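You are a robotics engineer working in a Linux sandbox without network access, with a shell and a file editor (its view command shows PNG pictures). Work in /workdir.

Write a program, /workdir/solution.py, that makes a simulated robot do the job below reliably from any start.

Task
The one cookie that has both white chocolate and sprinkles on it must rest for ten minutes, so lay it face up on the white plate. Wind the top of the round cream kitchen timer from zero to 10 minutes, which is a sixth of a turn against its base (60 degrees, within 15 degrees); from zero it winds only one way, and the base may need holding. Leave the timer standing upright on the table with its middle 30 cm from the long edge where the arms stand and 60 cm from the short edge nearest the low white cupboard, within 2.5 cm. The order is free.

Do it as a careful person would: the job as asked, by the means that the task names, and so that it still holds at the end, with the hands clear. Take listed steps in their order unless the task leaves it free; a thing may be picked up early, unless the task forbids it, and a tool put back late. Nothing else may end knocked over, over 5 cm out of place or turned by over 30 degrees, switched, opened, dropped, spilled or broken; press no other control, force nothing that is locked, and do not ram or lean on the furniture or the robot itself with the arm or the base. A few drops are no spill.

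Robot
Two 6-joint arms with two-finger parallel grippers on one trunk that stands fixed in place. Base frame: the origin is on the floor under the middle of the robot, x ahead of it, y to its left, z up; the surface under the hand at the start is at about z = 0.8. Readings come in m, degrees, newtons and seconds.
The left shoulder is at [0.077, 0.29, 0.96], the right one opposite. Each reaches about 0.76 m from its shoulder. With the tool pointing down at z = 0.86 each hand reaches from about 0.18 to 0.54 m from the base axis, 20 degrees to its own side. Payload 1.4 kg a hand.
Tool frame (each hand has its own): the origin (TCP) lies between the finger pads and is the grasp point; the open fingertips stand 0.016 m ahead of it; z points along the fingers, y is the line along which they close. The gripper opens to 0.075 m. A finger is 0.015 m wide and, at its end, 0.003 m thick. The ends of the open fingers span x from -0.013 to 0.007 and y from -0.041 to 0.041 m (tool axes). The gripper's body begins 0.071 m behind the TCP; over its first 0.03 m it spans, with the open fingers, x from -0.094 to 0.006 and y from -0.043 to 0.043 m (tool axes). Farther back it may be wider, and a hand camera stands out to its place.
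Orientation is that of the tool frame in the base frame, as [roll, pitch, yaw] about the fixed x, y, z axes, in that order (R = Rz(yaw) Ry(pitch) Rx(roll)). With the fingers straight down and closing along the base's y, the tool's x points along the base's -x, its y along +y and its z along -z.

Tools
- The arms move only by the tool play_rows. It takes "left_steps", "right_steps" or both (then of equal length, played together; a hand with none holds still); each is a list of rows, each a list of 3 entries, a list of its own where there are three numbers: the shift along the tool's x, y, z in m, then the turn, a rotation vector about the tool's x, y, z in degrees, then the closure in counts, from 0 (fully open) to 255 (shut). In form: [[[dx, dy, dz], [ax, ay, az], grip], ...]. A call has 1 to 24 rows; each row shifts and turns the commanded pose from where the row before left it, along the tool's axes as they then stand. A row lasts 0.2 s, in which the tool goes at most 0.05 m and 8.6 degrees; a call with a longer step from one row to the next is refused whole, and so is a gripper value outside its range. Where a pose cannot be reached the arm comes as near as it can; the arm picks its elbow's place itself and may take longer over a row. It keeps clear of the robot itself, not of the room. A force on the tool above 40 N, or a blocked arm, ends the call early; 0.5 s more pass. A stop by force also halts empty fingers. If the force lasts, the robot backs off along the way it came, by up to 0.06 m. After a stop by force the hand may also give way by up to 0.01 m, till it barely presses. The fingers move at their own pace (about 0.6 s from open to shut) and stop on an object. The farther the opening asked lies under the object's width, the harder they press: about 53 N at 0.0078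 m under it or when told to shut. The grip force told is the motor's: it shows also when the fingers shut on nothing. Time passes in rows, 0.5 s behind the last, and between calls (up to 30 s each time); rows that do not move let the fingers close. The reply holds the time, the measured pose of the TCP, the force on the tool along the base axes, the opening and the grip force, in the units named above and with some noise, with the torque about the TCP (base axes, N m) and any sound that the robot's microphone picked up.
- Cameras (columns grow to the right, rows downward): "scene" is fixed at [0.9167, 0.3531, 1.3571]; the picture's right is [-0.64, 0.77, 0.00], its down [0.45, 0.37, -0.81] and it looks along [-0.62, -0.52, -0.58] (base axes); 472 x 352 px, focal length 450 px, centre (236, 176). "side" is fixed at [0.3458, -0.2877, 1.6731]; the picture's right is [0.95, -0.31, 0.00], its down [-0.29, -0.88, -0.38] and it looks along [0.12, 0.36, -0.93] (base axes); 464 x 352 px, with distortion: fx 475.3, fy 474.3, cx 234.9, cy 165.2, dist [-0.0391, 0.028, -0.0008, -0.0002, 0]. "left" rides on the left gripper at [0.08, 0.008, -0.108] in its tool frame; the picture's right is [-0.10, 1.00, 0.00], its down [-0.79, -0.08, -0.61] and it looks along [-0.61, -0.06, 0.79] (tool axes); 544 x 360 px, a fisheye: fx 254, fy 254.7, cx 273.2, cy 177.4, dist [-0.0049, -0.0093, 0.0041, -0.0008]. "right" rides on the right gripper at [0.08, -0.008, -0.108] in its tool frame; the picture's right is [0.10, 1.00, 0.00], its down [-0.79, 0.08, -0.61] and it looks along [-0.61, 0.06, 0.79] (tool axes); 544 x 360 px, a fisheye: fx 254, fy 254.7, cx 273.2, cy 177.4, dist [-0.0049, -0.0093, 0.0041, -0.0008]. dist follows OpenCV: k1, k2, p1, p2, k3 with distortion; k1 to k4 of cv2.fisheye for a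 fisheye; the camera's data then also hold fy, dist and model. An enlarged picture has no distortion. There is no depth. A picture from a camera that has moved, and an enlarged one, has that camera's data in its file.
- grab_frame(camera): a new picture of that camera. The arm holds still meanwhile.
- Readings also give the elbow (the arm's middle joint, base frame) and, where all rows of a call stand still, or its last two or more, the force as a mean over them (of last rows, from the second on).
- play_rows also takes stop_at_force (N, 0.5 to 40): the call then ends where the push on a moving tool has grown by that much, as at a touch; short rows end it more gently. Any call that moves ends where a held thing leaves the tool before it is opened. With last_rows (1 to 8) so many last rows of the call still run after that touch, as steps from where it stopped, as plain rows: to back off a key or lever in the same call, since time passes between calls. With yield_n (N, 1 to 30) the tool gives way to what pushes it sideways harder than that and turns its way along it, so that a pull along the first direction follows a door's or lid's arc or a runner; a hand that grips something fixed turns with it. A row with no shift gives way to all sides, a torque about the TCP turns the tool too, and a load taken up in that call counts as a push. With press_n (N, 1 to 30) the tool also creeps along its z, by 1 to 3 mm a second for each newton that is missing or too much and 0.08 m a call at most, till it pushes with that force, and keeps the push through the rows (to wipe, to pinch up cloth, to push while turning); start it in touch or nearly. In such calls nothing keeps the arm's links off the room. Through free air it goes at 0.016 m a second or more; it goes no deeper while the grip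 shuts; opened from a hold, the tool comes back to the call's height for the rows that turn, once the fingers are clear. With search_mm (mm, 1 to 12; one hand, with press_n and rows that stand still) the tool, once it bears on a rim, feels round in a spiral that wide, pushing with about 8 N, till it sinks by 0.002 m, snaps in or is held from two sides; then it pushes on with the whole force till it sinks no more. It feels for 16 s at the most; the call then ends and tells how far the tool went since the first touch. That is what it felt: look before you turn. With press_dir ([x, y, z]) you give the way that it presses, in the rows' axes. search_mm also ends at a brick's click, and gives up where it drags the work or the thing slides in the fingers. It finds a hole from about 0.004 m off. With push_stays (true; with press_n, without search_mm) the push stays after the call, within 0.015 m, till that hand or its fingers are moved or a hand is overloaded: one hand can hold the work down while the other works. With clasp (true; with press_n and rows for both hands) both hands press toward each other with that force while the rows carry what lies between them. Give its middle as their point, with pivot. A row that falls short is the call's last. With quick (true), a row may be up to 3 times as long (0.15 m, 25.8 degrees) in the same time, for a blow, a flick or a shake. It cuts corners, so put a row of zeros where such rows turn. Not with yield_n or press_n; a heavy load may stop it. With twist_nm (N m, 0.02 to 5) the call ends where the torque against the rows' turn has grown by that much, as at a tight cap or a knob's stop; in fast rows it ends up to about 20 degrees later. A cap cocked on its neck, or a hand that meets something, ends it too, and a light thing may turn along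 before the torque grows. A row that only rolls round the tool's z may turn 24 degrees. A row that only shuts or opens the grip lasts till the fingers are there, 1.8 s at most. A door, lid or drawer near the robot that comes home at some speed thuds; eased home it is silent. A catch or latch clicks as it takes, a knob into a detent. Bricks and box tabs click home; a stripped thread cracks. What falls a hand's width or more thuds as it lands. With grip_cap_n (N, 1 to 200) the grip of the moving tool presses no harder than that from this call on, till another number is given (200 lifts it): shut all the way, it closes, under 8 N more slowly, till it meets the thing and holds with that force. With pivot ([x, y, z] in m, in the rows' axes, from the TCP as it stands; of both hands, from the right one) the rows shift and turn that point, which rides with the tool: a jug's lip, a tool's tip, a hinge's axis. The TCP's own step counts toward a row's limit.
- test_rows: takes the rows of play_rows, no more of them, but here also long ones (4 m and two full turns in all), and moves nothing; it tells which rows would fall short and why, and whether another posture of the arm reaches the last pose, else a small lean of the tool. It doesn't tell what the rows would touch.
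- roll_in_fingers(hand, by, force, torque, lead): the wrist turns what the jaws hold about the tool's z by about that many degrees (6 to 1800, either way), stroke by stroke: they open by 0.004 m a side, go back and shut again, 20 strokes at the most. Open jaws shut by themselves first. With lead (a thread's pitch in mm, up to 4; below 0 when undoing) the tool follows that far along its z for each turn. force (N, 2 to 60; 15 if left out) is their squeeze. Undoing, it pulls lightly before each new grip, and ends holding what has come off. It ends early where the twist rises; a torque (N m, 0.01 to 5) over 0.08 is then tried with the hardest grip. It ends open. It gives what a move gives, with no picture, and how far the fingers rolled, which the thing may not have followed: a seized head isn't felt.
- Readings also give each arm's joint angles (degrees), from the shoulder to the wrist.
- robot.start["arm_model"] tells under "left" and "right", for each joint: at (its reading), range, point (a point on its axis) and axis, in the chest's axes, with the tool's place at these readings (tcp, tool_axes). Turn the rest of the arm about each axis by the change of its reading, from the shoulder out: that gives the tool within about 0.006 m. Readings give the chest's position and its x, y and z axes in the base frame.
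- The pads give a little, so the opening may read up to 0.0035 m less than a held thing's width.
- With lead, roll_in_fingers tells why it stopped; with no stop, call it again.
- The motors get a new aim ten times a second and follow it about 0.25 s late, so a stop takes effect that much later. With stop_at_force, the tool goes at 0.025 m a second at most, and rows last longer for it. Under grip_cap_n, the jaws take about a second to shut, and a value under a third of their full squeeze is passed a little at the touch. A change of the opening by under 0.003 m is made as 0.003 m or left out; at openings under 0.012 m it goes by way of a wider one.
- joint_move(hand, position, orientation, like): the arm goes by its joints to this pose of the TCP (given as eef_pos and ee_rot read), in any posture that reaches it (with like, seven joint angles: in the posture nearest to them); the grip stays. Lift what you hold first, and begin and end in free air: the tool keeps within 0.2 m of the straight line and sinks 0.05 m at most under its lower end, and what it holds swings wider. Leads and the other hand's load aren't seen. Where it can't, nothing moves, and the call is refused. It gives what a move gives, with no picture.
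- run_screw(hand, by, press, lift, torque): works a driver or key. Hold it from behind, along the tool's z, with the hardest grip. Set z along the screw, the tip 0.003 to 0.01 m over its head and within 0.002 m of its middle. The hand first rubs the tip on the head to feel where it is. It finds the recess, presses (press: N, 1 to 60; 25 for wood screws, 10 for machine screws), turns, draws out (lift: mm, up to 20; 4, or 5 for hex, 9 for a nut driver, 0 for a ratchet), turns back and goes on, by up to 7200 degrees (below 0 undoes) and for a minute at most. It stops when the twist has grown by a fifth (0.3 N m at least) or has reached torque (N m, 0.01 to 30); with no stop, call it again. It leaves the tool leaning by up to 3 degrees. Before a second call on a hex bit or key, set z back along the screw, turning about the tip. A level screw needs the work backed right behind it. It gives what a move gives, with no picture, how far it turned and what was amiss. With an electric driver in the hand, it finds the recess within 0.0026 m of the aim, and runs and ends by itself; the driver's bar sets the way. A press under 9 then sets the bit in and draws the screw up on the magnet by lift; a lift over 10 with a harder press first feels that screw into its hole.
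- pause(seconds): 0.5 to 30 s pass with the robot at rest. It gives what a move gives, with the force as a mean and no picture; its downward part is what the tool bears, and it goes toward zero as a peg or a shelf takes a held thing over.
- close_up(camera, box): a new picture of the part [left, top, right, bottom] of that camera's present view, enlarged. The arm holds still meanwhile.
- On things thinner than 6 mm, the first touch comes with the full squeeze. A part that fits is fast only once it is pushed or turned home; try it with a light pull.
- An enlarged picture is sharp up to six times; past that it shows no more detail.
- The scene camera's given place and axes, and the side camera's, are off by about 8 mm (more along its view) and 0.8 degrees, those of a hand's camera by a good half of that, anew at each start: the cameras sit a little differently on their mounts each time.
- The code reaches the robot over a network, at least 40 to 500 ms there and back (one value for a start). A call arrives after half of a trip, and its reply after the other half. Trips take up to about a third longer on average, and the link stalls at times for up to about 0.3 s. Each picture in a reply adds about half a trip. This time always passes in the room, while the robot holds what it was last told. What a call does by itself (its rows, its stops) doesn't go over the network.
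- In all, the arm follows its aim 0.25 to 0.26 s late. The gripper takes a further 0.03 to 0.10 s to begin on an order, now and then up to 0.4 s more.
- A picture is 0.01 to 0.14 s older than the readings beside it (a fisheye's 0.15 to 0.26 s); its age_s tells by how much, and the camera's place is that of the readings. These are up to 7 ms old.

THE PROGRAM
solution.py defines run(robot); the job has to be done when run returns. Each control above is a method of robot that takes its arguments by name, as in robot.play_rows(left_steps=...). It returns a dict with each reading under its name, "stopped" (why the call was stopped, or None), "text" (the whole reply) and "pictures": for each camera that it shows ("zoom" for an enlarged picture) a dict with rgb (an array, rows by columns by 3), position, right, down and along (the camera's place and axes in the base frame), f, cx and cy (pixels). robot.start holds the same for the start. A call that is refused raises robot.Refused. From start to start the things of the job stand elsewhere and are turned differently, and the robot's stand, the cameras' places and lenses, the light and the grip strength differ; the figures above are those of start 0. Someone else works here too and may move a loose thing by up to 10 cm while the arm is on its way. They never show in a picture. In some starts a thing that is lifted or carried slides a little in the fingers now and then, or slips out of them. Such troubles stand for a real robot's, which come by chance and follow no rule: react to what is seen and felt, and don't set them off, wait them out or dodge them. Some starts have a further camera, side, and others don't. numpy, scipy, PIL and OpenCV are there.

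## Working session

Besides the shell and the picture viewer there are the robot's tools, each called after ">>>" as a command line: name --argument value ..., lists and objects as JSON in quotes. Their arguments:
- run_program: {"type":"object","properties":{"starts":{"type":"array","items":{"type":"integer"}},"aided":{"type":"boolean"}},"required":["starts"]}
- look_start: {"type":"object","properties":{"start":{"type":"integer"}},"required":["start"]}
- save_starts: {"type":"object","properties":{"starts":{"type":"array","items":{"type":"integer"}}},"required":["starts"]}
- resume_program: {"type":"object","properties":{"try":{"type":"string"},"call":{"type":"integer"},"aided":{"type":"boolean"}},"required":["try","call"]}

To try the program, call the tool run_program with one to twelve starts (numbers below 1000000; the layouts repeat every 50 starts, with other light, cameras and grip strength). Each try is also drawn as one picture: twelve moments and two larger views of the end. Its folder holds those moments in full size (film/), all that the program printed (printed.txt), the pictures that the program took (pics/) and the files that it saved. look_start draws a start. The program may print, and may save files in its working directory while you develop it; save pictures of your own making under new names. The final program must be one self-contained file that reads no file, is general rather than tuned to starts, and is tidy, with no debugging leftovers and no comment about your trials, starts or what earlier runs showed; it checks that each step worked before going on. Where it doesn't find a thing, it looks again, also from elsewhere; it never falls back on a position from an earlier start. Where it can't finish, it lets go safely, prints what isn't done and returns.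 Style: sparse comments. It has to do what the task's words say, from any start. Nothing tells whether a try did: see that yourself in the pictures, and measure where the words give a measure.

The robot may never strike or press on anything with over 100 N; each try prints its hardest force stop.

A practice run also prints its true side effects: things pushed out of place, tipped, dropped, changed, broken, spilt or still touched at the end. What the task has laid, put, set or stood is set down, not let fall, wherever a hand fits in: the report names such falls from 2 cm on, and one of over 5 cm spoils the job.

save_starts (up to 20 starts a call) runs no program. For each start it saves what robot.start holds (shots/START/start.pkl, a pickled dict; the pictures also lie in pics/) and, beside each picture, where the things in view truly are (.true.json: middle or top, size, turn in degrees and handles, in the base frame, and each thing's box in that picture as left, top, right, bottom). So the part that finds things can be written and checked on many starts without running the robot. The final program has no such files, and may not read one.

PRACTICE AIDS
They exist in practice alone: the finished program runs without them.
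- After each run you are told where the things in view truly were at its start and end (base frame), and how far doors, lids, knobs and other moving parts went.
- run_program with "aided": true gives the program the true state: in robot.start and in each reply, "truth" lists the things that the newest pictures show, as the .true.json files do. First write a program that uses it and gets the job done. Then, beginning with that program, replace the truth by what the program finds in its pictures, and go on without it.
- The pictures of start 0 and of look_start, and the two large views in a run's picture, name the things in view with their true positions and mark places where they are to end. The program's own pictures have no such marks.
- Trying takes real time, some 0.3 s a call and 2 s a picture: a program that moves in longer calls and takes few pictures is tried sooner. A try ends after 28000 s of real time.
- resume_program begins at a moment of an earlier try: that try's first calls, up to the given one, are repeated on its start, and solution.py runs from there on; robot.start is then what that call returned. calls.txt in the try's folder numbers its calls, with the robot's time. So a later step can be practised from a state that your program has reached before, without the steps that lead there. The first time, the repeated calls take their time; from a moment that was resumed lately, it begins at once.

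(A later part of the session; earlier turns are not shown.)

```bash
cd /workdir; for s in 14 22 27 28; do echo == $s; grep "survey\|carry_timer\|twist_dial\|read_dial\|find_timer\|find_mark\|take_cookie\|find_cookie" runs/045_start$s/trace.txt | sed 's/ offs.*//; s/!! Setback(/!/; s/, 800.0\]/]/; s/find_mark(V[0-9]*, /mark(/' | cut -c1-100; done | awk '!/find_cookie/ || /== 14/ || NR<40'
```

```text
== 14
  3   4.2 survey() goal [586.9, 217.4]
 19  22.2   find_timer(V6) -> [730.9, 138.6]
 20  22.2   find_cookie(V6) -> [425.7, 56.0]
 21  22.2 carry_timer(278)
 71 126.4   find_timer(V16) -> [591.9, 215.4]
 72 126.4   find_cookie(V16) -> [425.7, 56.0]
 73 126.4   take_cookie(W(right c0.3 [425.7, 56.0] h34 t42)) -> [418.7, 59.0, 800.0]
120 193.9   find_timer(V21) -> [591.6, 215.6]
121 193.9   find_cookie(V21) -> [502.7, 46.0]
123 193.9   take_cookie(W(left c0.4 [502.7, 46.0] h-30 t46)) !'the cookie is no longer where it was'
138 227.1   find_timer(V25) -> [591.7, 215.6]
139 227.1   find_cookie(V25) -> [502.7, 46.0]
140 227.1   take_cookie(W(right c1.0 [502.7, 46.0] h-12 t46)) !'the cookie is no longer where it was
158 260.3   find_timer(V29) -> [591.6, 215.6]
159 260.3   find_cookie(V29) -> [502.7, 46.0]
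161 260.3   take_cookie(W(left c2.8 [502.7, 46.0] h0 t46)) !'the cookie is no longer where it was')
185 303.8   find_timer(V34) -> [591.7, 215.6]
186 303.8   find_cookie(V34) -> [502.7, 46.0]
188 303.8   take_cookie(W(left c3.4 [502.7, 46.0] h-30 t46)) !'the cookie is no longer where it was'
203 334.8   find_timer(V38) -> [591.7, 215.6]
204 334.8   find_cookie(V38) -> [502.7, 46.0]
206 334.8   take_cookie(W(right c4.0 [502.7, 46.0] h-12 t46)) !'the cookie is no longer where it was
223 368.1   find_timer(V42) -> [591.8, 215.6]
224 368.1   find_cookie(V42) -> [502.7, 46.0]
226 368.1   take_cookie(W(left c5.6 [502.7, 46.0] h0 t42)) -> [503.7, 44.0, 800.0]
289 460.2   find_timer(V48) -> [591.7, 215.6]
290 460.2   find_cookie(V48) -> [611.6, 5.5, 805.0]
291 460.2   read_dial() -> True zero 232 wound 1
300 475.8     mark([590.9, 215.2, 801.1]) -> -126.681
301 479.7   twist_dial(62)
322 512.4   read_dial() -> True zero 166 wound 50
327 517.8     mark([586.3, 204.7, 801.1]) -> -143.523
328 521.9   twist_dial(13)
346 549.0   read_dial() -> True zero 152 wound 79
350 552.0     mark([595.0, 204.4, 800.6]) -> -128.764
351 555.5   twist_dial(-16)
370 584.6   read_dial() -> True zero 173 wound 54
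373 586.3     mark([598.6, 202.2, 801.0]) -> -132.931
374 590.5   twist_dial(9)
396 624.4   find_timer(V82) -> [606.4, 200.4]
398 624.4 carry_timer(230)
436 686.9   find_timer(V92) -> [590.5, 216.6]
438 686.9   read_dial() -> True zero 154 wound 62
447 701.8     mark([589.6, 217.3, 801.0]) -> -144.140
450 708.5   find_timer(V96) -> [590.2, 216.5]
== 22
  3   3.6 survey() goal [574.6, 167.5]
 19  24.3   find_timer(V6) -> [635.9, 18.4]
 21  24.3 carry_timer(119)
 62 126.3   find_timer(V16) -> [581.7, 165.6]
 64 126.3   take_cookie(W(right c0.4 [473.8, -34.1] h23 t46)) -> [462.8, -38.1, 800.0]
124 223.7   find_timer(V22) -> [581.8, 165.6]
126 223.7   read_dial() !'the timer is no longer where it was')
137 247.4   find_timer(V26) -> [518.3, 189.1]
140 247.4 carry_timer(128)
177 316.8   find_timer(V37) -> [576.8, 164.7]
179 316.8   read_dial() -> True zero 127 wound 0
188 332.6     mark([575.3, 168.9, 801.9]) -> 127.219
189 337.5   twist_dial(63)
206 372.1   read_dial() -> True zero 61 wound 58
209 373.6     mark([571.9, 156.3, 801.6]) -> 119.484
212 381.3   find_timer(V49) -> [572.9, 153.7]
== 27
  3   4.6 survey() goal [583.5, 117.5]
 19  25.8   find_timer(V6) -> [608.6, -18.9]
 21  25.8 carry_timer(188) !'the left arm was stopped: stopped in row 4 (left hand): the held thing 
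 53 114.1   find_timer(V14)
 66 142.6   find_timer(V25)
 79 173.0   find_timer(V37) -> [587.6, 41.2]
 82 183.0 carry_timer(197)
121 251.1   find_timer(V48) -> [587.8, 115.7]
123 251.1   take_cookie(W(right c0.4 [398.5, -144.5] h25 t46)) -> [394.5, -148.5, 800.0]
191 358.9   find_timer(V54) -> [587.7, 115.8]
193 358.9   read_dial() -> True zero 205 wound 0
203 377.4     mark([585.5, 116.1, 801.4]) -> -154.778
204 382.9   twist_dial(63)
220 414.3   read_dial() -> True zero 138 wound 48
224 418.6     mark([580.3, 104.2, 801.7]) -> -173.702
225 423.9   twist_dial(15)
242 455.1   read_dial() -> True zero 127 wound 78
245 456.9     mark([586.0, 104.2, 802.0]) -> -154.610
246 462.5   twist_dial(-15)
268 500.6   read_dial() -> True zero 150 wound 48
271 502.4     mark([586.2, 106.4, 801.9]) -> -161.616
272 507.6   twist_dial(15)
292 542.4   find_timer(V88) -> [591.9, 105.9]
294 542.4   read_dial() -> True zero 136 wound 67
304 561.0     mark([590.0, 106.7, 801.6]) -> -156.509
307 569.4   find_timer(V92) -> [591.8, 106.1]
== 28
  3   4.5 survey() goal [528.0, 174.6]
 19  24.4   find_timer(V6) -> [486.4, -13.9]
 26  69.1 carry_timer(84)
 66 133.7   find_timer(V19) -> [529.3, 173.6]
 68 133.7   take_cookie(W(right c0.2 [405.2, 1.0] h31 t38)) -> [398.2, -2.0, 800.0]
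122 218.3   find_timer(V25) -> [529.0, 173.8]
124 218.3   read_dial() -> True zero 125 wound 0
132 232.8     mark([528.9, 174.3, 800.5]) -> 125.496
133 237.2   twist_dial(63)
152 272.8   read_dial() -> True zero 60 wound 52
155 274.2     mark([532.2, 173.9, 800.2]) -> 112.249
156 279.2   twist_dial(11)
175 310.5   read_dial() -> True zero 48 wound 56
178 312.6     mark([538.4, 172.7, 800.1]) -> 103.746
181 319.5   find_timer(V45) -> [538.8, 172.1]
```

```bash
cd /workdir && sed -n '/^123 193.9   take_cookie/,/^289/p' runs/045_start14/trace.txt | grep "look(\|sight_cookie(V[0-9]*, .*0.1[08]0" | cut -c1-130; sed -n '/^ 21  25.8 carry/,/^ 82 /p' runs/045_start27/trace.txt | grep "fit_timer\|Setback\|fingers" | tail -32 | cut -c1-125
```

```text
130 216.4     look(left) -> V23 err [-5.9, -6.5, 14.3] rest [-0.7, -3.1, 2.9] n6
131 216.4     sight_cookie(V23, [502.7, 46.0, 800.0], 0.180) -> [505.7, 44.0, 800.0]
133 220.8     look(left) -> V24 err [-6.9, -7.4, 14.4] rest [-2.6, -2.6, -2.2] n7
134 220.8     sight_cookie(V24, [505.7, 44.0, 800.0], 0.100) -> [515.7, 43.0, 800.0]
149 248.3     look(right) -> V27 err [7.6, -11.7, -8.8] rest [2.1, 0.2, -0.8] n7
150 248.3     sight_cookie(V27, [502.7, 46.0, 800.0], 0.180) -> [503.7, 44.0, 800.0]
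153 253.9     look(right) -> V28 err [5.4, -10.5, -8.9] rest [0.6, 2.2, 0.5] n8
154 253.9     sight_cookie(V28, [503.7, 44.0, 800.0], 0.100) -> [518.7, 45.0, 800.0]
168 282.6     look(left) -> V31 err [-8.0, -10.5, 10.1] rest [-3.5, -5.8, 0.5] n8
169 282.6     sight_cookie(V31, [502.7, 46.0, 800.0], 0.180) -> [501.7, 45.0, 800.0]
171 286.8     look(left) -> V32 err [-7.8, -11.5, 11.9] rest [-4.0, -4.7, -2.4] n9
172 286.8     sight_cookie(V32, [501.7, 45.0, 800.0], 0.100) -> [498.7, 44.0, 800.0]
180 297.5     look(left) -> V33 err [-7.5, -10.8, 12.1] rest [-3.4, -3.6, -2.7] n10
181 297.5     sight_cookie(V33, [498.7, 44.0, 800.0], 0.100) -> [480.7, 56.0, 800.0]
195 324.2     look(left) -> V36 err [-5.5, -6.3, 14.6] rest [0.6, -0.8, 3.9] n11
196 324.2     sight_cookie(V36, [502.7, 46.0, 800.0], 0.180) -> [503.7, 44.0, 800.0]
198 328.6     look(left) -> V37 err [-4.4, -7.6, 20.2] rest [0.6, -0.8, 3.9] n11
199 328.6     sight_cookie(V37, [503.7, 44.0, 800.0], 0.100) -> [509.7, 32.0, 800.0]
215 356.9     look(right) -> V40 err [7.4, -11.4, -8.8] rest [1.7, 0.2, -0.7] n9
216 356.9     sight_cookie(V40, [502.7, 46.0, 800.0], 0.180) -> [503.7, 44.0, 800.0]
218 361.2     look(right) -> V41 err [5.5, -10.7, -8.1] rest [0.5, 1.9, 1.2] n10
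219 361.2     sight_cookie(V41, [503.7, 44.0, 800.0], 0.100) -> [520.7, 44.0, 800.0]
233 391.9     look(left) -> V44 err [-6.6, -11.3, 9.6] rest [-2.2, -4.5, 0.3] n12
234 391.9     sight_cookie(V44, [502.7, 46.0, 800.0], 0.180) -> [502.7, 44.0, 800.0]
236 396.1     look(left) -> V45 err [-6.9, -11.8, 10.9] rest [-3.7, -3.1, -2.4] n13
237 396.1     sight_cookie(V45, [502.7, 44.0, 800.0], 0.100) -> [503.7, 44.0, 800.0]
245 406.9     look(left) -> V46 err [-6.7, -11.8, 11.0] rest [-3.4, -2.8, -3.0] n14
246 406.9     sight_cookie(V46, [503.7, 44.0, 800.0], 0.100) -> [497.7, 44.0, 800.0]
 21  25.8 carry_timer(188) !! Setback('the left arm was stopped: stopped in row 4 (left hand): the held thing left the tool; 
 32  75.2         fit_timer(V9, [608.6, -18.9, 800.0], 0.008) -> (0.814 [607.4, -17.9, 801.2])
 35  80.3         fit_timer(V11, [608.6, -18.9, 800.0], 0.008) -> (0.812 [607.7, -18.2, 801.0])
 40  88.3         fit_timer(V13, [608.6, -18.9, 800.0], 0.008) -> (0.806 [607.9, -18.4, 801.0])
 44  98.0     fingers(left, 0) @ ([602.5, -15.6, 858.9] R(h-30.1 t46.0 r0.0)) o60.8/40.1 f[3.8, -1.9, -0.4]
 47 103.2   glide(left, [576.2, 120.1, 875.7], R(h-19.2 t46.0 r-0.0)) !! Setback('the left arm was stopped: stopped in row 4 
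 48 104.9     move(left, [584.2, 75.6, 875.1], R(h-22.8 t45.7 r0.0), 0.015, 6) !! Setback('the left arm was stopped: stopped 
 49 107.9 fingers(left, 0.075) @ ([591.3, 71.8, 887.0] R(h-22.8 t48.6 r-0.2)) o74.7/0.0 f[-2.4, 0.4, -0.2]
 54 114.1       fit_timer(V15, [608.6, -18.9, 800.0], 0.002) -> (0.324 [618.0, -21.6, 799.8])
 55 114.1       fit_timer(V16, [598.4, 41.6, 800.0], 0.002) -> (0.332 [588.2, 39.8, 800.5])
 56 114.1       fit_timer(V17, [652.2, -124.1, 800.0], 0.002) -> (0.277 [656.5, -111.1, 799.9])
 57 114.1       fit_timer(V18, [683.3, -91.0, 800.0], 0.002) -> (0.277 [681.0, -100.6, 800.1])
 58 114.1       fit_timer(V19, [633.6, -341.6, 800.0], 0.002) -> (0.317 [624.5, -339.6, 799.8])
 59 114.1       fit_timer(V20, [670.9, -343.7, 800.0], 0.002) -> (0.332 [672.0, -361.0, 800.3])
 60 114.1       fit_timer(V21, [830.4, -306.4, 800.0], 0.002) -> (0.215 [836.6, -316.8, 799.7])
 61 114.1       fit_timer(V22, [826.2, -335.4, 800.0], 0.002) -> (0.337 [842.9, -347.2, 799.7])
 62 114.1       fit_timer(V23, [652.2, -167.6, 800.0], 0.002) -> (0.269 [629.7, -168.0, 800.0])
 63 114.1       fit_timer(V24, [681.2, -198.7, 800.0], 0.002) -> (-0.000 [684.9, -218.8, 800.0])
 67 142.6       fit_timer(V26, [608.6, -18.9, 800.0], 0.008) -> (0.292 [593.2, -20.4, 803.1])
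 68 142.6       fit_timer(V27, [596.3, -95.1, 800.0], 0.008) -> (0.028 [622.5, -103.3, 803.3])
 69 142.6       fit_timer(V28, [596.3, -132.4, 800.0], 0.008) -> (0.307 [580.1, -126.7, 789.0])
 70 142.6       fit_timer(V29, [594.2, 39.5, 800.0], 0.008) -> (0.413 [586.9, 41.6, 802.8])
 71 142.6       fit_timer(V30, [621.1, -70.3, 800.0], 0.008) -> (0.011 [635.5, -103.9, 799.6])
 72 142.6       fit_timer(V31, [648.1, 267.4, 800.0], 0.008) -> (0.308 [655.7, 276.7, 791.1])
 73 142.6       fit_timer(V32, [728.9, 308.8, 800.0], 0.008) -> (0.336 [703.8, 288.2, 801.0])
 74 142.6       fit_timer(V33, [716.4, 234.2, 800.0], 0.008) -> (0.215 [709.7, 243.5, 813.5])
 75 142.6       fit_timer(V34, [627.4, -167.6, 800.0], 0.008) -> (0.335 [661.5, -215.7, 798.9])
 76 142.6       fit_timer(V35, [592.1, 230.1, 800.0], 0.008) -> (0.275 [577.3, 223.4, 796.1])
 77 142.6       fit_timer(V36, [550.7, 232.1, 800.0], 0.008) -> (0.310 [549.9, 236.1, 798.0])
 80 173.0       fit_timer(V38, [608.6, -18.9, 800.0], 0.008) -> (0.313 [593.0, -21.3, 799.5])
 81 173.0       fit_timer(V39, [594.2, 39.5, 800.0], 0.008) -> (0.770 [587.6, 41.2, 802.3])
```

```bash
cd /workdir && wc -l src/*.py && cat src/d_arm.py
```

```text
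  111 src/a_base.py
  113 src/b_reg.py
  209 src/c_find.py
  211 src/d_arm.py
  472 src/e_job.py
 1116 total


class Unfinished(Exception):
    """The job cannot go on."""


class Setback(Exception):
    """A step went wrong, and can be tried again after a new look."""


OPEN, STEP_DOWN = 0.075, 0.005
FINGERTIPS = np.array([[0.005, -0.039, 0.016], [0.005, 0.039, 0.016]])

# The open hand as balls: x, y, z in the tool's frame and the radius, in mm.
HAND = np.array([(x, side * y, z, r) for side in (-1, 1) for x, y, z, r in (
    (-1, 39, 10, 7), (-6, 42, -4, 10), (-12, 48, -20, 15), (-15, 55, -48, 20), (-45, 52, -48, 22), (-80, 40, -68, 22),
    (-45, 15, -100, 45))] + [(-45, 0, -155, 35), (-110, 0, -180, 45), (40, 0, -110, 22), (85, 0, -126, 16)]) / 1000


def clearance(pos, R, things):
    """The least gap from the open hand to these cylinders (foot, radius, height), or from its camera to the table."""
    balls = pos + HAND[:, :3] @ R.T
    gaps = [np.hypot((apart(balls, foot) - radius).clip(0), (balls[:, 2] - TABLE_Z - height).clip(0)) - HAND[:, 3]
            for foot, radius, height in things]
    return np.min(gaps, initial=balls[-1, 2] - TABLE_Z - HAND[-1, 3])


class Arm:
    """Moves in true poses: the read ones, corrected by joint offsets that are learnt from the hand's pictures."""

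    def __init__(self, robot, side):
        self.robot, self.side, self.sign = robot, side, 1 if side == 'left' else -1
        model, chest = robot.start['arm_model'][side], np.array(robot.start['chest position'])
        points, axes = chest + model['point'], np.array(model['axis'])
        self.limits = np.array(model['range'])[[1, 3, 4, 5, 6]]
        self.foot, self.shoulder_out = np.r_[points[0, :2], points[1, 2]], apart(points[1], points[0])
        upper, fore = points[3] - points[1], points[4] - points[3]
        self.upper, self.fore = np.linalg.norm(upper), np.linalg.norm(fore)
        self.crook = model['at'][3] - math.degrees(math.acos(unit(upper) @ unit(fore)))
        wrist = points[6] + axes[6] * ((points[5] - points[6]) @ axes[6])
        self.link = np.linalg.norm(wrist - points[4])
        self.wrist = np.array(model['tool_axes']) @ (wrist - chest - model['tcp'])
        self.grip, self.mount, self.clear = 0, np.zeros(3), None
        self.samples, self.offsets, self.rest = [], np.zeros(6), np.zeros(6)
        self.read(robot.start)

    def read(self, reply):
        self.read_pos = np.array(reply[self.side + '_eef_pos'])
        self.read_R = Rotation.from_euler('xyz', reply[self.side + '_ee_rot'], degrees=True).as_matrix()
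        self.opening, self.squeeze = reply[self.side + '_opening'], reply[self.side + '_finger_force']

    def posture(self, pos, R):
        """The room to the nearest limit (degrees, or 2.5 mm of reach), and how each joint would move this pose."""
        wrist = pos + R @ self.wrist
        out = toward(azimuth(wrist - self.foot))
        across, z = np.cross(UP, out), R[:, 2]
        pitch = math.atan2(-z[2], z @ out)
        shoulder = self.foot + out * self.shoulder_out
        knuckle = wrist - self.link * (math.cos(pitch) * out - math.sin(pitch) * UP)
        span = knuckle - shoulder
        cosine = (span @ span - self.upper ** 2 - self.fore ** 2) / (2 * self.upper * self.fore)
        bend = math.acos(np.clip(cosine, -1, 1))
        lean = math.atan2(span @ out, span[2]) - math.atan2(self.fore * math.sin(bend),
                                                            self.upper + self.fore * math.cos(bend))
        elbow = shoulder + self.upper * (math.sin(lean) * out + math.cos(lean) * UP)
        swivel = -math.sin(pitch) * out - math.cos(pitch) * UP
        roll = math.atan2(R[:, 0] @ np.cross(z, swivel), R[:, 0] @ swivel)
        angles = np.degrees([lean, bend, pitch - lean - bend, math.asin(z @ across), roll])
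        angles += [0, self.crook, 90 - self.crook, 90, 0]
        spare = self.upper + self.fore - np.linalg.norm(span)
        room = min(*(angles - self.limits[:, 0]), *(self.limits[:, 1] - angles), spare / 0.0025)
        axes = np.array([UP, across, across, across, swivel, z])
        levers = pos - np.array([self.foot, shoulder, elbow, knuckle, wrist, wrist])
        return room, np.hstack([axes, np.cross(axes, levers)]).T

    def room(self, pos, R):
        return self.posture(pos - self.rest[3:], R)[0]

    def levers(self):
        return self.posture(self.read_pos, self.read_R)[1]

    def learn(self, levers, error):
        self.samples.append((levers, error))
        self.offsets, rests = fit_offsets(self.samples)
        self.rest = rests[-1]

    def error(self):
        return self.levers() @ self.offsets + self.rest

    def pose(self):
        error = self.error()
        return self.read_pos + error[3:], turn(error[:3]) @ self.read_R

    def play(self, rows, **options):
        for first in range(0, len(rows), 24):
            reply = self.robot.play_rows(**{self.side + '_steps': rows[first:first + 24]}, **options)
            self.read(reply)
            if reply['stopped']:
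                raise Setback(f'the {self.side} arm was stopped: {reply["stopped"]}')

    def move(self, pos, R, step=0.04, spin=7.0):
        """Adds the way from the present pose to the command, so a push that the hand exerts is kept."""
        error = self.error()
        for _ in range(4):
            error = self.posture(pos - error[3:], turn(-error[:3]) @ R)[1] @ self.offsets + self.rest
        shift, twist = pos - error[3:] - self.read_pos, rotvec(self.read_R.T @ turn(-error[:3]) @ R)
        n = math.ceil(max(3, np.linalg.norm(shift) / step, math.degrees(np.linalg.norm(twist)) / spin))
        self.play([[(shift / n @ self.read_R @ turn(twist * k / n)).tolist(), np.degrees(twist / n).tolist(), self.grip]
                   for k in range(n)])

    def settle(self, pos, R, within=0.002, **pace):
        """Moves there and makes up for what friction in the joints has held back."""
        for _ in range(4):
            now, now_R = self.pose()
            if np.linalg.norm(pos - now) < within and np.linalg.norm(rotvec(R @ now_R.T)) < within / 0.08:
                break
            self.move(pos, R, **pace)

    def shift(self, by, step=0.01):
        pos, R = self.pose()
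        self.move(pos + by, R, step)

    def glide(self, pos, R):
        """Moves in short legs, each of which makes up for the sag of the last."""
        start, start_R = self.pose()
        twist = rotvec(R @ start_R.T)
        legs = math.ceil(max(apart(pos, start) / 0.06, np.linalg.norm(twist) / 0.6, 1))
        for part in np.arange(1, legs + 1) / legs:
            self.move(start + (pos - start) * part, turn(twist * part) @ start_R, 0.015, 6)

    def touch_down(self, pos, R):
        """Lowers the hand to about this pose, till it is borne, and eases the push again."""
        held, sliding = 0.0, False
        for _ in range(24):
            before, before_R = self.pose()
            if before[2] < pos[2] - 0.012:
                return
            if held and sliding:
                self.move(before - UP * STEP_DOWN, before_R)
            else:
                self.move(np.r_[pos[:2], before[2] - STEP_DOWN], R)
            sunk = before[2] - self.pose()[0][2]
            held = held + STEP_DOWN - sunk if sunk < 0.4 * STEP_DOWN else 0.0
            sliding |= sunk > 0.7 * STEP_DOWN
            expected = sliding and before[2] < pos[2] + 0.004
            if held > (0.006 if expected else 0.018):  # joint friction alone can hold the hand for a while
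                return self.shift(UP * held)

    def fingers(self, opening, cap=200):
        self.grip = int(np.clip(255 * (1 - opening / OPEN), 0, 255))
        self.play([[[0, 0, 0], [0, 0, 0], self.grip]] * (1 if opening else 4), grip_cap_n=cap)

    def pinch(self, widest, narrowest):
        """Feels its way in by millimetres till the fingers just hold, as shutting under a cap overshoots."""
        for width in np.arange(widest, narrowest, -0.001):
            self.fingers(width + 0.007)
            self.fingers(width + 0.003)
            self.fingers(self.opening - 0.0023)  # made as 3 mm, so jaws that stop short don't bite again
            if self.squeeze > 2.5:
                break

    def holding(self):
        return self.squeeze > 1.5 and self.opening > 0.04

    def park(self):
        """Goes up and back, out of the scene camera's way."""
        home = np.array([0.21, 0.38 * self.sign, 0.97])
        pos, R = self.pose()
        if pos[2] < TABLE_Z + 0.09:
            self.move(np.r_[pos[:2] - 0.03 * R[:2, 2], TABLE_Z + 0.11], R, 0.02)
        if np.linalg.norm(pos - home) > 0.04:
            self.move(home, tool_axes(0, 0))

    def picture(self):
        view = View(self.robot.grab_frame(camera=self.side)['pictures'][self.side], self.side)
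        view.pivot, view.tool, view.levers = self.read_pos, self.read_R, self.levers()
        return view if self.clear is None else self.mounted(view)

    def mounted(self, view):
        view.pos, view.clear = view.pos + view.tool @ self.mount, self.clear
        return view

    def find_mount(self, views):
        """Finds how the camera sits on the hand from the fingertips, which are dark in all its pictures."""
        view = views[0]
        red = np.max([v.rgb[..., 0] for v in views], 0)
        dark = (red < 0.6 * np.percentile(red[:len(red) // 2], 60)).astype(np.uint8)
        self.clear = cv2.erode(1 - dark, np.ones((7, 7))).astype(np.float32)
        tips = view.pivot + FINGERTIPS @ view.tool.T
        middle, level = view.project(tips).mean(0).astype(int)
        parts = cv2.connectedComponents(dark[level - 60:level + 100])[1]
        seen = []
        for left in (middle - 120, middle):
            part = parts[:, left:left + 120]
            rows, columns = np.nonzero(part == np.bincount(part[110:].ravel(), minlength=2)[1:].argmax() + 1)
            if len(rows):
                seen.append([left + columns[rows <= rows.min() + 1].mean(), level - 60.5 + rows.min()])
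        if len(seen) == 2:
            fit = least_squares(lambda m: np.r_[(view.project(tips - view.tool @ m) - seen).ravel(), m * 50],
                                np.zeros(3), x_scale=0.001)
            if fit.cost < 8:
                self.mount = fit.x


def fit_offsets(samples):
    """The joint offsets that best explain these errors of the tool's pose, and what they leave of each."""
    weight = 1 / spread_of(0.3, 0.002)
    rows = np.vstack([levers * weight[:, None] for levers, _ in samples] + [np.eye(6) / math.radians(3)])
    wanted = np.concatenate([error * weight for _, error in samples] + [np.zeros(6)])
    offsets = np.linalg.lstsq(rows, wanted, rcond=None)[0]
    return offsets, np.array([error - levers @ offsets for levers, error in samples])
```

```bash
cd /workdir && cat src/e_job.py
```

```text
TIMER_HEIGHT, DIAL_GRIP, DIAL_SLACK = 0.062, 0.043, 0.016
PLATE_RADIUS, PLATE_HEIGHT, PLATE_FLOOR = 0.085, 0.02, 0.005
COOKIE_RADIUS, COOKIE_HEIGHT = 0.027, 0.01
HOVER_Z = TABLE_Z + 0.085
FROM_LONG_EDGE, FROM_SHORT_EDGE = 0.30, 0.60
WINDING = 63  # a little over a sixth of a turn, as the timer starts to run down at once
GIVE = 4  # degrees that the hand turns before the dial follows
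PRESS = 0.045  # an aim this much too low makes the soft arm press with about 20 N
RUN_DOWN = 360 / 3600

# The left hand's places for looking at the table: position, heading, tilt. The right hand's mirror them.
LOOKOUTS = (((0.36, 0.10, 0.98), -40, 3), ((0.48, 0.16, 0.99), -10, 15), ((0.37, 0.31, 0.98), 35, 3))


class Way(collections.namedtuple('Way', 'cost arm spot heading tilt')):
    """How a hand comes down on a spot."""

    def stance(self, spot):
        """The pose in which the fingers' lowest corners are level with this spot and the pads straddle it."""
        sine, cosine = math.sin(math.radians(self.tilt)), math.cos(math.radians(self.tilt))
        return (spot + UP * (0.016 * cosine + 0.005 * sine) - toward(self.heading) * (0.002 + 0.008 * sine),
                tool_axes(self.heading, self.tilt))

    def hover(self):
        return self.stance(np.r_[self.spot[:2], HOVER_Z] - toward(self.heading) * (0.015 + 0.0008 * self.tilt))

    def resembles(self, other):
        return self.arm is other.arm and abs(wrap(self.heading - other.heading)) < 25


def awkwardness(way, things):
    """The cost of a way; infinite if the arm can't come that way, or would touch something."""
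    (low, R), (high, _) = way.stance(way.spot), way.hover()
    room = min(way.arm.room(low, R), way.arm.room(high, R))
    if room < 2:
        return math.inf
    gap = min(clearance(low + (high - low) * part, R, things) for part in (0, 0.3, 0.6))
    if gap < 0.002:
        return math.inf
    return ((max(20 - room, 0) / 8) ** 2 + (4 / room) ** 2 + (max(0.025 - gap, 0) / 0.007) ** 2
            + ((way.tilt - 20) / 40) ** 2 + (wrap(way.heading - azimuth(way.spot - way.arm.foot)) / 70) ** 2)


def grasps(arm, spot, slack, things):
    """The usable ways onto a spot, or up to `slack` short of it."""
    headings = azimuth(spot - arm.foot) + np.arange(-90, 91, 10)
    for heading, tilt, short in itertools.product(headings, range(10, 67, 4), {0, slack / 2, slack}):
        way = Way(0, arm, spot - toward(heading) * short, heading, tilt)
        cost = awkwardness(way, things) + (short / 0.008) ** 2
        if cost < math.inf:
            yield way._replace(cost=cost)


def cheapest(ways):
    return min((way for way in ways if way.cost < math.inf), key=lambda way: way.cost, default=None)


def easiest(takes, puts, tipping, turn_cost):
    """The best pair of a way to take a thing and a way to put it, which tips it by so many degrees at most."""
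    if not takes or not puts:
        return None
    a, b = (np.array([(way.cost, way.arm.sign, way.heading, way.tilt) for way in ways]).T for ways in (takes, puts))
    hands, turns, tips = b[1:, None] - a[1:, :, None]
    cost = a[0][:, None] + b[0] + turn_cost(turns) + abs(tips) / 3
    cost[(hands != 0) | (abs(tips) > tipping)] = math.inf
    i, j = np.unravel_index(cost.argmin(), cost.shape)
    return (takes[i], puts[j]) if cost[i, j] < math.inf else None


def distance_to_line(point, a, b):
    part = np.clip((point - a)[:2] @ (b - a)[:2] / (apart(a, b) ** 2 + 1e-9), 0, 1)
    return apart(point, a + (b - a) * part)


def around(point, reach):
    return point[0] - reach, point[0] + reach, point[1] - reach, point[1] + reach


class Job:
    def __init__(self, robot):
        self.robot = robot
        self.left, self.right = self.arms = Arm(robot, 'left'), Arm(robot, 'right')
        self.scene_error = np.zeros(6)
        self.pattern = self.area = self.goal = None
        self.timer = self.plate = self.cookie = None
        self.zero = self.wound = 0
        self.read_at = None
        self.failed = []

    def clock(self):
        return self.robot.pause(seconds=0.5)['time_s']

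    def failures(self, point):
        """The ways in which a hand has come to this place for nothing."""
        return [way for way in self.failed if apart(way.spot, point) < 0.025]

    def doubted(self, point):
        return len(self.failures(point)) > 1

    # Looking

    def scene(self):
        view = View(self.robot.grab_frame(camera='scene')['pictures']['scene'], 'scene')
        red = blur(view.rgb[..., 0].astype(np.float32), 1)
        view.clear = cv2.erode((red > 0.35 * np.percentile(red, 75)).astype(np.float32), np.ones((5, 5)))
        return view.moved(self.scene_error)

    def look(self, arm):
        """A picture from the hand, which also corrects the arm's pose where it shows enough of the table."""
        view = arm.picture()
        change, agree = register(view.moved(arm.error()), self.pattern, np.zeros(6), (12, 5), spread_of(1, 0.004))
        if agree >= 20:
            arm.learn(view.levers, arm.error() + change)
        return view.moved(arm.error())

    def close_up(self, view, point, radius):
        """An enlarged picture of what lies round this point, or None if it is not in view."""
        middle, size = view.project(point), np.array(view.rgb.shape[1::-1])
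        if (middle < 0).any() or (middle >= size).any():
            return None
        half = max(view.f[0] * radius / np.linalg.norm(point - view.pos), 20)
        box = np.r_[(middle - half).clip(0), np.minimum(middle + half, size)].astype(int).tolist()
        zoom = View(self.robot.close_up(camera=view.camera, box=box)['pictures']['zoom'], view.camera)
        zoom.pos, zoom.R = view.pos, view.R @ view.given_R.T @ zoom.R
        return zoom

    def lookouts(self, arm):
        for pos, heading, tilt in LOOKOUTS:
            arm.move(np.array(pos) * [1, arm.sign, 1], tool_axes(heading * arm.sign, tilt))
            yield
        arm.park()

    def survey(self):
        """Ties the pictures of both hands and the scene camera together, and measures from the table's edges."""
        views = []
        for arm in self.arms:
            shots = [arm.picture() for _ in self.lookouts(arm)]
            arm.find_mount(shots)
            views += [arm.mounted(view) for view in shots]
        scene = self.scene()
        pattern, errors = grain(scene), []
        own = [[k for k, view in enumerate(views) if view.camera == arm.side] for arm in self.arms]
        for mine in own:
            trials = [(*register(views[k], pattern, np.r_[UP * yaw, 0, 0, 0], (26,), spread_of(4, 0.006)), k)
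                      for k in mine[:2] for yaw in np.radians([-7, -3.5, 0, 3.5, 7])]
            error, _, best = max(trials, key=lambda trial: trial[1])
            offsets = fit_offsets([(views[best].levers, np.r_[error[:3], 0, 0, 0])])[0]
            errors += [register(views[k], pattern, views[k].levers @ offsets, (16,), spread_of(4, 0.006))[0]
                       for k in mine]

        def prior(x):
            rests = [fit_offsets([(views[k].levers, x[k]) for k in mine])[1] / spread_of(0.3, 0.002) for mine in own]
            return np.r_[np.ravel(rests), x[:-1, 3:].ravel() / 0.005, x[-1] / spread_of(0.8, 0.008)]

        errors = adjust(views + [scene], errors + [np.zeros(6)], prior)
        for arm, mine in zip(self.arms, own):
            for k in mine:
                arm.learn(views[k].levers, errors[k])
        views = [view.moved(error) for view, error in zip(views + [scene], errors)]
        self.scene_error, self.pattern = errors[-1], mosaic(views)
        found = table_corner(views)
        if not found:
            raise Setback('the edges of the table were not found')
        corner, slant = found
        self.goal = corner + FROM_LONG_EDGE * toward(slant) + FROM_SHORT_EDGE * toward(slant + 90)
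        self.area = corner[0], corner[0] + 0.68, corner[1], corner[1] + 0.88

    def sight_timer(self, view, guess):
        """The timer's foot and its enlarged picture, if it stands about there."""
        zoom = self.close_up(view, guess + UP * 0.035, 0.056)
        if zoom:
            likeness, foot = fit_timer(zoom, guess, 0.002 if view.camera == 'scene' else 0.008)
            if likeness > 0.45:
                return foot, zoom
        return None

    def find_timer(self, view):
        guesses = pale_discs(view, self.area, 0.029, 0.055, 0.04)
        if self.timer is not None:
            guesses = [self.timer] + sorted(guesses, key=lambda guess: apart(guess, self.timer) > 0.13)
        for guess in sorted(guesses, key=self.doubted):
            seen = self.sight_timer(view, guess)
            if seen:
                foot, zoom = seen
                self.zero = zero_likeness(zoom, foot).argmax()
                return np.r_[foot[:2], TABLE_Z]
        return None

    def find_plate(self, view):
        found = pale_discs(view, self.area, PLATE_RADIUS, PLATE_HEIGHT, 0.28)
        return found[0] if found else None

    def floor(self, point):
        """The height of what a thing at this point lies on."""
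        if self.plate is None or apart(point, self.plate) > PLATE_RADIUS + 0.01:
            return TABLE_Z
        return TABLE_Z + np.interp(apart(point, self.plate), [0.035, PLATE_RADIUS], [PLATE_FLOOR, 0.016])

    def sight_cookie(self, view, guess, least):
        """The middle of the cookie with chocolate and sprinkles, if it shows at least that plainly about there."""
        floor = self.floor(guess)
        zoom = self.close_up(view, np.r_[guess[:2], floor], 0.06)
        if zoom:
            points, rim, topping = cookie_scores(zoom, around(guess, 0.06), 0.001, floor)
            topping = cv2.dilate(topping, np.ones((9, 9)))
            rim = np.where((topping > least) & (apart(points, guess) < 0.025), np.nan_to_num(rim), 0)
            if rim.max() > 0.15:
                return np.r_[points.reshape(-1, 3)[rim.argmax(), :2], floor]
        return None

    def find_cookie(self, view):
        if self.cookie is not None and not self.doubted(self.cookie):
            seen = self.sight_cookie(view, self.cookie, 0.22)
            if seen is not None:
                return seen
        points, rim, topping = cookie_scores(view, self.area, 0.002, TABLE_Z + 0.002)
        for guess in sorted(peaks(np.minimum(rim * 0.7, topping), points, 0.11, 0.03)[:3], key=self.doubted):
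            seen = self.sight_cookie(view, guess, 0.3)
            if seen is not None:
                return seen
        return None

    def views(self):
        yield self.scene()
        for arm in self.arms:
            for _ in self.lookouts(arm):
                yield self.look(arm)

    def find_things(self):
        """Looks with the scene camera and, for what that doesn't show, with the hands."""
        missing = {'plate': self.find_plate, 'timer': self.find_timer, 'cookie': self.find_cookie}
        for view in self.views():
            for name, find in list(missing.items()):
                place = find(view)
                if place is not None:
                    setattr(self, name, place)
                    del missing[name]
            if not missing:
                break
        for arm in self.arms:
            arm.park()
        if missing:
            raise Setback('not found: ' + ', '.join(missing))

    # Handling

    def obstacles(self, *names):
        sizes = {'timer': (TIMER_RADIUS, TIMER_HEIGHT), 'plate': (PLATE_RADIUS, PLATE_HEIGHT),
                 'cookie': (COOKIE_RADIUS, COOKIE_HEIGHT)}
        return [(getattr(self, name), *sizes[name]) for name in names]

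    def ways(self, arms, spot, slack, *beside):
        """The usable ways onto a spot; those like one that has failed there cost more."""
        things, failed = self.obstacles(*beside), self.failures(spot)
        return [way._replace(cost=way.cost + 3 * sum(map(way.resembles, failed)))
                for arm in arms for way in grasps(arm, spot, slack, things)]

    def dial_ways(self, arms, foot, slack):
        return self.ways(arms, foot + UP * DIAL_GRIP, slack, 'plate', 'cookie')

    def meet_timer(self, arm):
        """Sights the timer from the hand, and reckons the hand's place from it until the next look."""
        seen = self.sight_timer(self.look(arm), self.timer)
        if not seen or apart(seen[0], self.timer) > 0.025:
            raise Setback('the timer is no longer where it was')
        arm.rest[3:] += self.timer - seen[0]
        return seen

    def take_timer(self, way):
        """Closes in on the dial by sight and grips it. Gives the way, which may change at the edge of reach."""
        arm = way.arm
        self.failed.append(way)
        arm.glide(*way.hover())
        for back in (0.035, 0, 0):
            self.meet_timer(arm)
            if arm.room(*way.stance(way.spot)) < 8:
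                way = cheapest(filter(way.resembles, self.dial_ways([arm], self.timer, DIAL_SLACK)))
                if not way:
                    raise Setback('the timer cannot be reached from this side')
            arm.settle(*way.stance(way.spot + (UP / 3 - toward(way.heading)) * back),
                       within=0.004 if back else 0.0025, step=0.012)
        arm.fingers(0, cap=45)
        if abs(arm.opening - 0.059) > 0.007:
            raise Setback('the fingers did not close on the dial')
        self.failed.pop()
        return way

    def release(self, arm, opening=OPEN):
        arm.fingers(opening)
        pos, R = arm.pose()
        arm.move(np.r_[pos[:2] - 0.03 * R[:2, 2], HOVER_Z + 0.02], R, 0.015)
        arm.grip = 0

    def carry_timer(self, mark):
        """Stands the timer at its place, turning its mark toward the left arm as far as that comes easily."""
        def turn_cost(by):
            off = abs(wrap(mark + by - azimuth(self.left.foot - self.goal)))
            return ((off - 40).clip(0) / 40) ** 2 + (by / 150) ** 2

        puts = self.dial_ways(self.arms, self.goal, 0)
        pair = easiest(self.dial_ways(self.arms, self.timer, DIAL_SLACK), puts, 0, turn_cost)
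        if not pair:
            raise Unfinished('the timer is out of reach')
        take = self.take_timer(pair[0])
        take, put = easiest([take], puts, 4, turn_cost) or pair
        arm, short = take.arm, apart(take.spot, self.timer)
        over_plate = distance_to_line(self.plate, self.timer, self.goal) < PLATE_RADIUS + TIMER_RADIUS
        lift = UP * (0.034 if over_plate or take.tilt > 55 else 0.018)
        self.read_at = None
        pos, R = arm.pose()
        arm.settle(pos + lift, R, within=0.005, step=0.007)
        pos, R = put.stance(put.spot - toward(put.heading) * short)
        arm.glide(pos + lift, R)
        self.timer = self.goal
        seen = self.sight_timer(self.look(arm), self.goal + lift)
        if seen:
            pos = arm.pose()[0] + self.goal - seen[0]
        arm.touch_down(pos, R)
        self.release(arm)

    def take_cookie(self, way):
        """Closes in by sight, rests the fingertips on either side of the cookie and pinches it."""
        arm, cookie = way.arm, self.cookie

        def sighted(within, least=0.1):
            seen = self.sight_cookie(self.look(arm), cookie, least)
            if seen is None or apart(seen, cookie) > within:
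                raise Setback('the cookie is no longer where it was')
            return seen

        self.failed.append(way)
        arm.glide(*way.hover())
        cookie = sighted(0.015, 0.18)
        arm.settle(*way.stance(cookie + UP * 0.022), within=0.004, step=0.012)
        cookie = sighted(0.01)
        arm.touch_down(*way.stance(cookie))
        if arm.pose()[0][2] > way.stance(cookie)[0][2] + 0.005:
            raise Setback('something is under the fingers')
        sighted(0.008)
        arm.pinch(0.058, 0.047)
        if not arm.holding():
            raise Setback('the fingers did not close on the cookie')
        self.failed.pop()
        return cookie

    def lay_cookie(self):
        def easiest_with(takes):
            arms = [arm for arm in self.arms if any(take.arm is arm for take in takes)]
            pair = easiest(takes, self.ways(arms, self.plate + UP * PLATE_FLOOR, 0.02, 'timer'), 24,
                           lambda by: (by / 100) ** 2)
            if not pair:
                raise Unfinished('no hand can bring the cookie to the plate')
            return pair

        beside = ['timer'] if self.cookie[2] > TABLE_Z else ['timer', 'plate']
        take, put = easiest_with(self.ways(self.arms, self.cookie, 0, *beside))
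        arm = take.arm
        cookie = self.take_cookie(take)
        high = TABLE_Z + PLATE_HEIGHT + 0.013
        arm.settle(*take.stance(np.r_[cookie[:2], high]), within=0.005, step=0.007)
        for _ in range(3):
            dip = COOKIE_RADIUS * math.sin(math.radians(abs(put.tilt - take.tilt)))
            arm.glide(*put.stance(np.r_[put.spot[:2], high + dip]))
            plate = self.find_plate(self.scene())
            if plate is None or apart(plate, self.plate) < 0.012:
                break
            self.plate = plate
            put = easiest_with([take])[1]
        self.cookie = put.spot
        arm.touch_down(*put.stance(put.spot))
        self.release(arm, arm.opening + 0.01)

    def read_dial(self):
        """Reads how far the dial is wound, from a side that shows the mark on the base. False if no side does."""
        arm = self.left
        ways = [Way(0, arm, self.timer, heading, tilt) for heading in range(-120, 121, 10) for tilt in (30, 40, 50)]
        ways = [way for way in ways if arm.room(*way.hover()) > 10]
        mark = self.zero + self.wound
        while ways:
            way = min(ways, key=lambda w: max(abs(wrap(w.heading + 180 - mark)), 20) + w.tilt / 10
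                      + abs(wrap(w.heading - azimuth(self.timer - arm.foot))) / 10)
            ways = [other for other in ways if abs(other.heading - way.heading) > 45]
            arm.glide(*way.hover())
            foot, zoom = self.meet_timer(arm)
            mark_seen = find_mark(zoom, foot)
            if mark_seen is not None:
                readings = np.arange(-8, 112)
                zeros = (round(mark_seen) - readings) % 360
                best = zero_likeness(zoom, foot)[zeros].argmax()
                self.zero, self.wound, self.read_at = zeros[best], readings[best], self.clock()
                return True
        return False

    def twist_dial(self, by):
        """Turns the dial clockwise. The hand presses down meanwhile, so that the table holds the base."""
        arm, things = self.left, self.obstacles('plate', 'cookie')
        way = cheapest(way._replace(cost=way.cost + awkwardness(way._replace(heading=way.heading - by), things))
                       for way in self.dial_ways([arm], self.timer, 0))
        if not way:
            raise Unfinished('there is no room to wind the timer')
        self.take_timer(way)
        self.zero, self.wound, self.read_at = self.zero - by, self.wound + by, None
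        start = arm.pose()
        arm.shift(-UP * PRESS)
        for _ in range(4):
            pos, R = arm.pose()
            rest = by + math.copysign(GIVE, by) + math.degrees(rotvec(R @ start[1].T)[2])
            if abs(rest) < 1.5:
                break
            Q = turn(-UP * math.radians(rest))
            arm.move(self.timer + Q @ (pos - self.timer), Q @ R, spin=4)
        arm.shift(UP * (PRESS - start[0][2] + arm.pose()[0][2]))
        self.release(arm)

    def wind(self):
        for _ in range(4):
            if not self.read_dial():
                return self.carry_timer(azimuth(self.goal - self.left.foot))
            if abs(self.wound - WINDING) <= 7:
                return
            self.twist_dial(WINDING - self.wound)

    def let_go(self):
        """Sets down what a hand still holds, opens it and takes it away."""
        for arm in self.arms:
            if arm.holding():
                pos, R = arm.pose()
                with contextlib.suppress(Setback):
                    arm.touch_down(np.r_[pos[:2], TABLE_Z], R)
            if arm.grip:
                self.release(arm)
            arm.park()

    def undone(self):
        """What is left to do, by the last look."""
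        wound = self.read_at is not None and abs(self.wound - RUN_DOWN * (self.clock() - self.read_at) - 60) <= 10
        placed = self.timer is not None and apart(self.timer, self.goal) < (0.015 if self.wound > 30 else 0.01)
        laid = self.cookie is not None and self.plate is not None and apart(self.cookie, self.plate) < 0.04
        return [step for step, done in (('stand the timer at its place', placed), ('lay the cookie on the plate', laid),
                                        ('wind the timer', wound)) if not done]

    def work(self):
        for _ in range(14):
            try:
                self.let_go()
                if self.goal is None:
                    self.survey()
                self.find_things()
                steps = self.undone()
                if not steps:
                    return
                if steps[0].startswith('stand') and apart(self.cookie, self.goal) > 0.08:
                    self.carry_timer(self.zero + self.wound)
                elif any(step.startswith('lay') for step in steps):
                    self.lay_cookie()
                else:
                    self.wind()
            except Setback as setback:
                print(f'Looking again: {setback}.')
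        raise Unfinished('too many setbacks')


def run(robot):
    job = Job(robot)
    try:
        job.work()
        print('Done.')
    except (Unfinished, robot.Refused) as reason:
        job.let_go()
        print(f'Stopped: {reason}. Not done: {", ".join(job.undone())}.')
```

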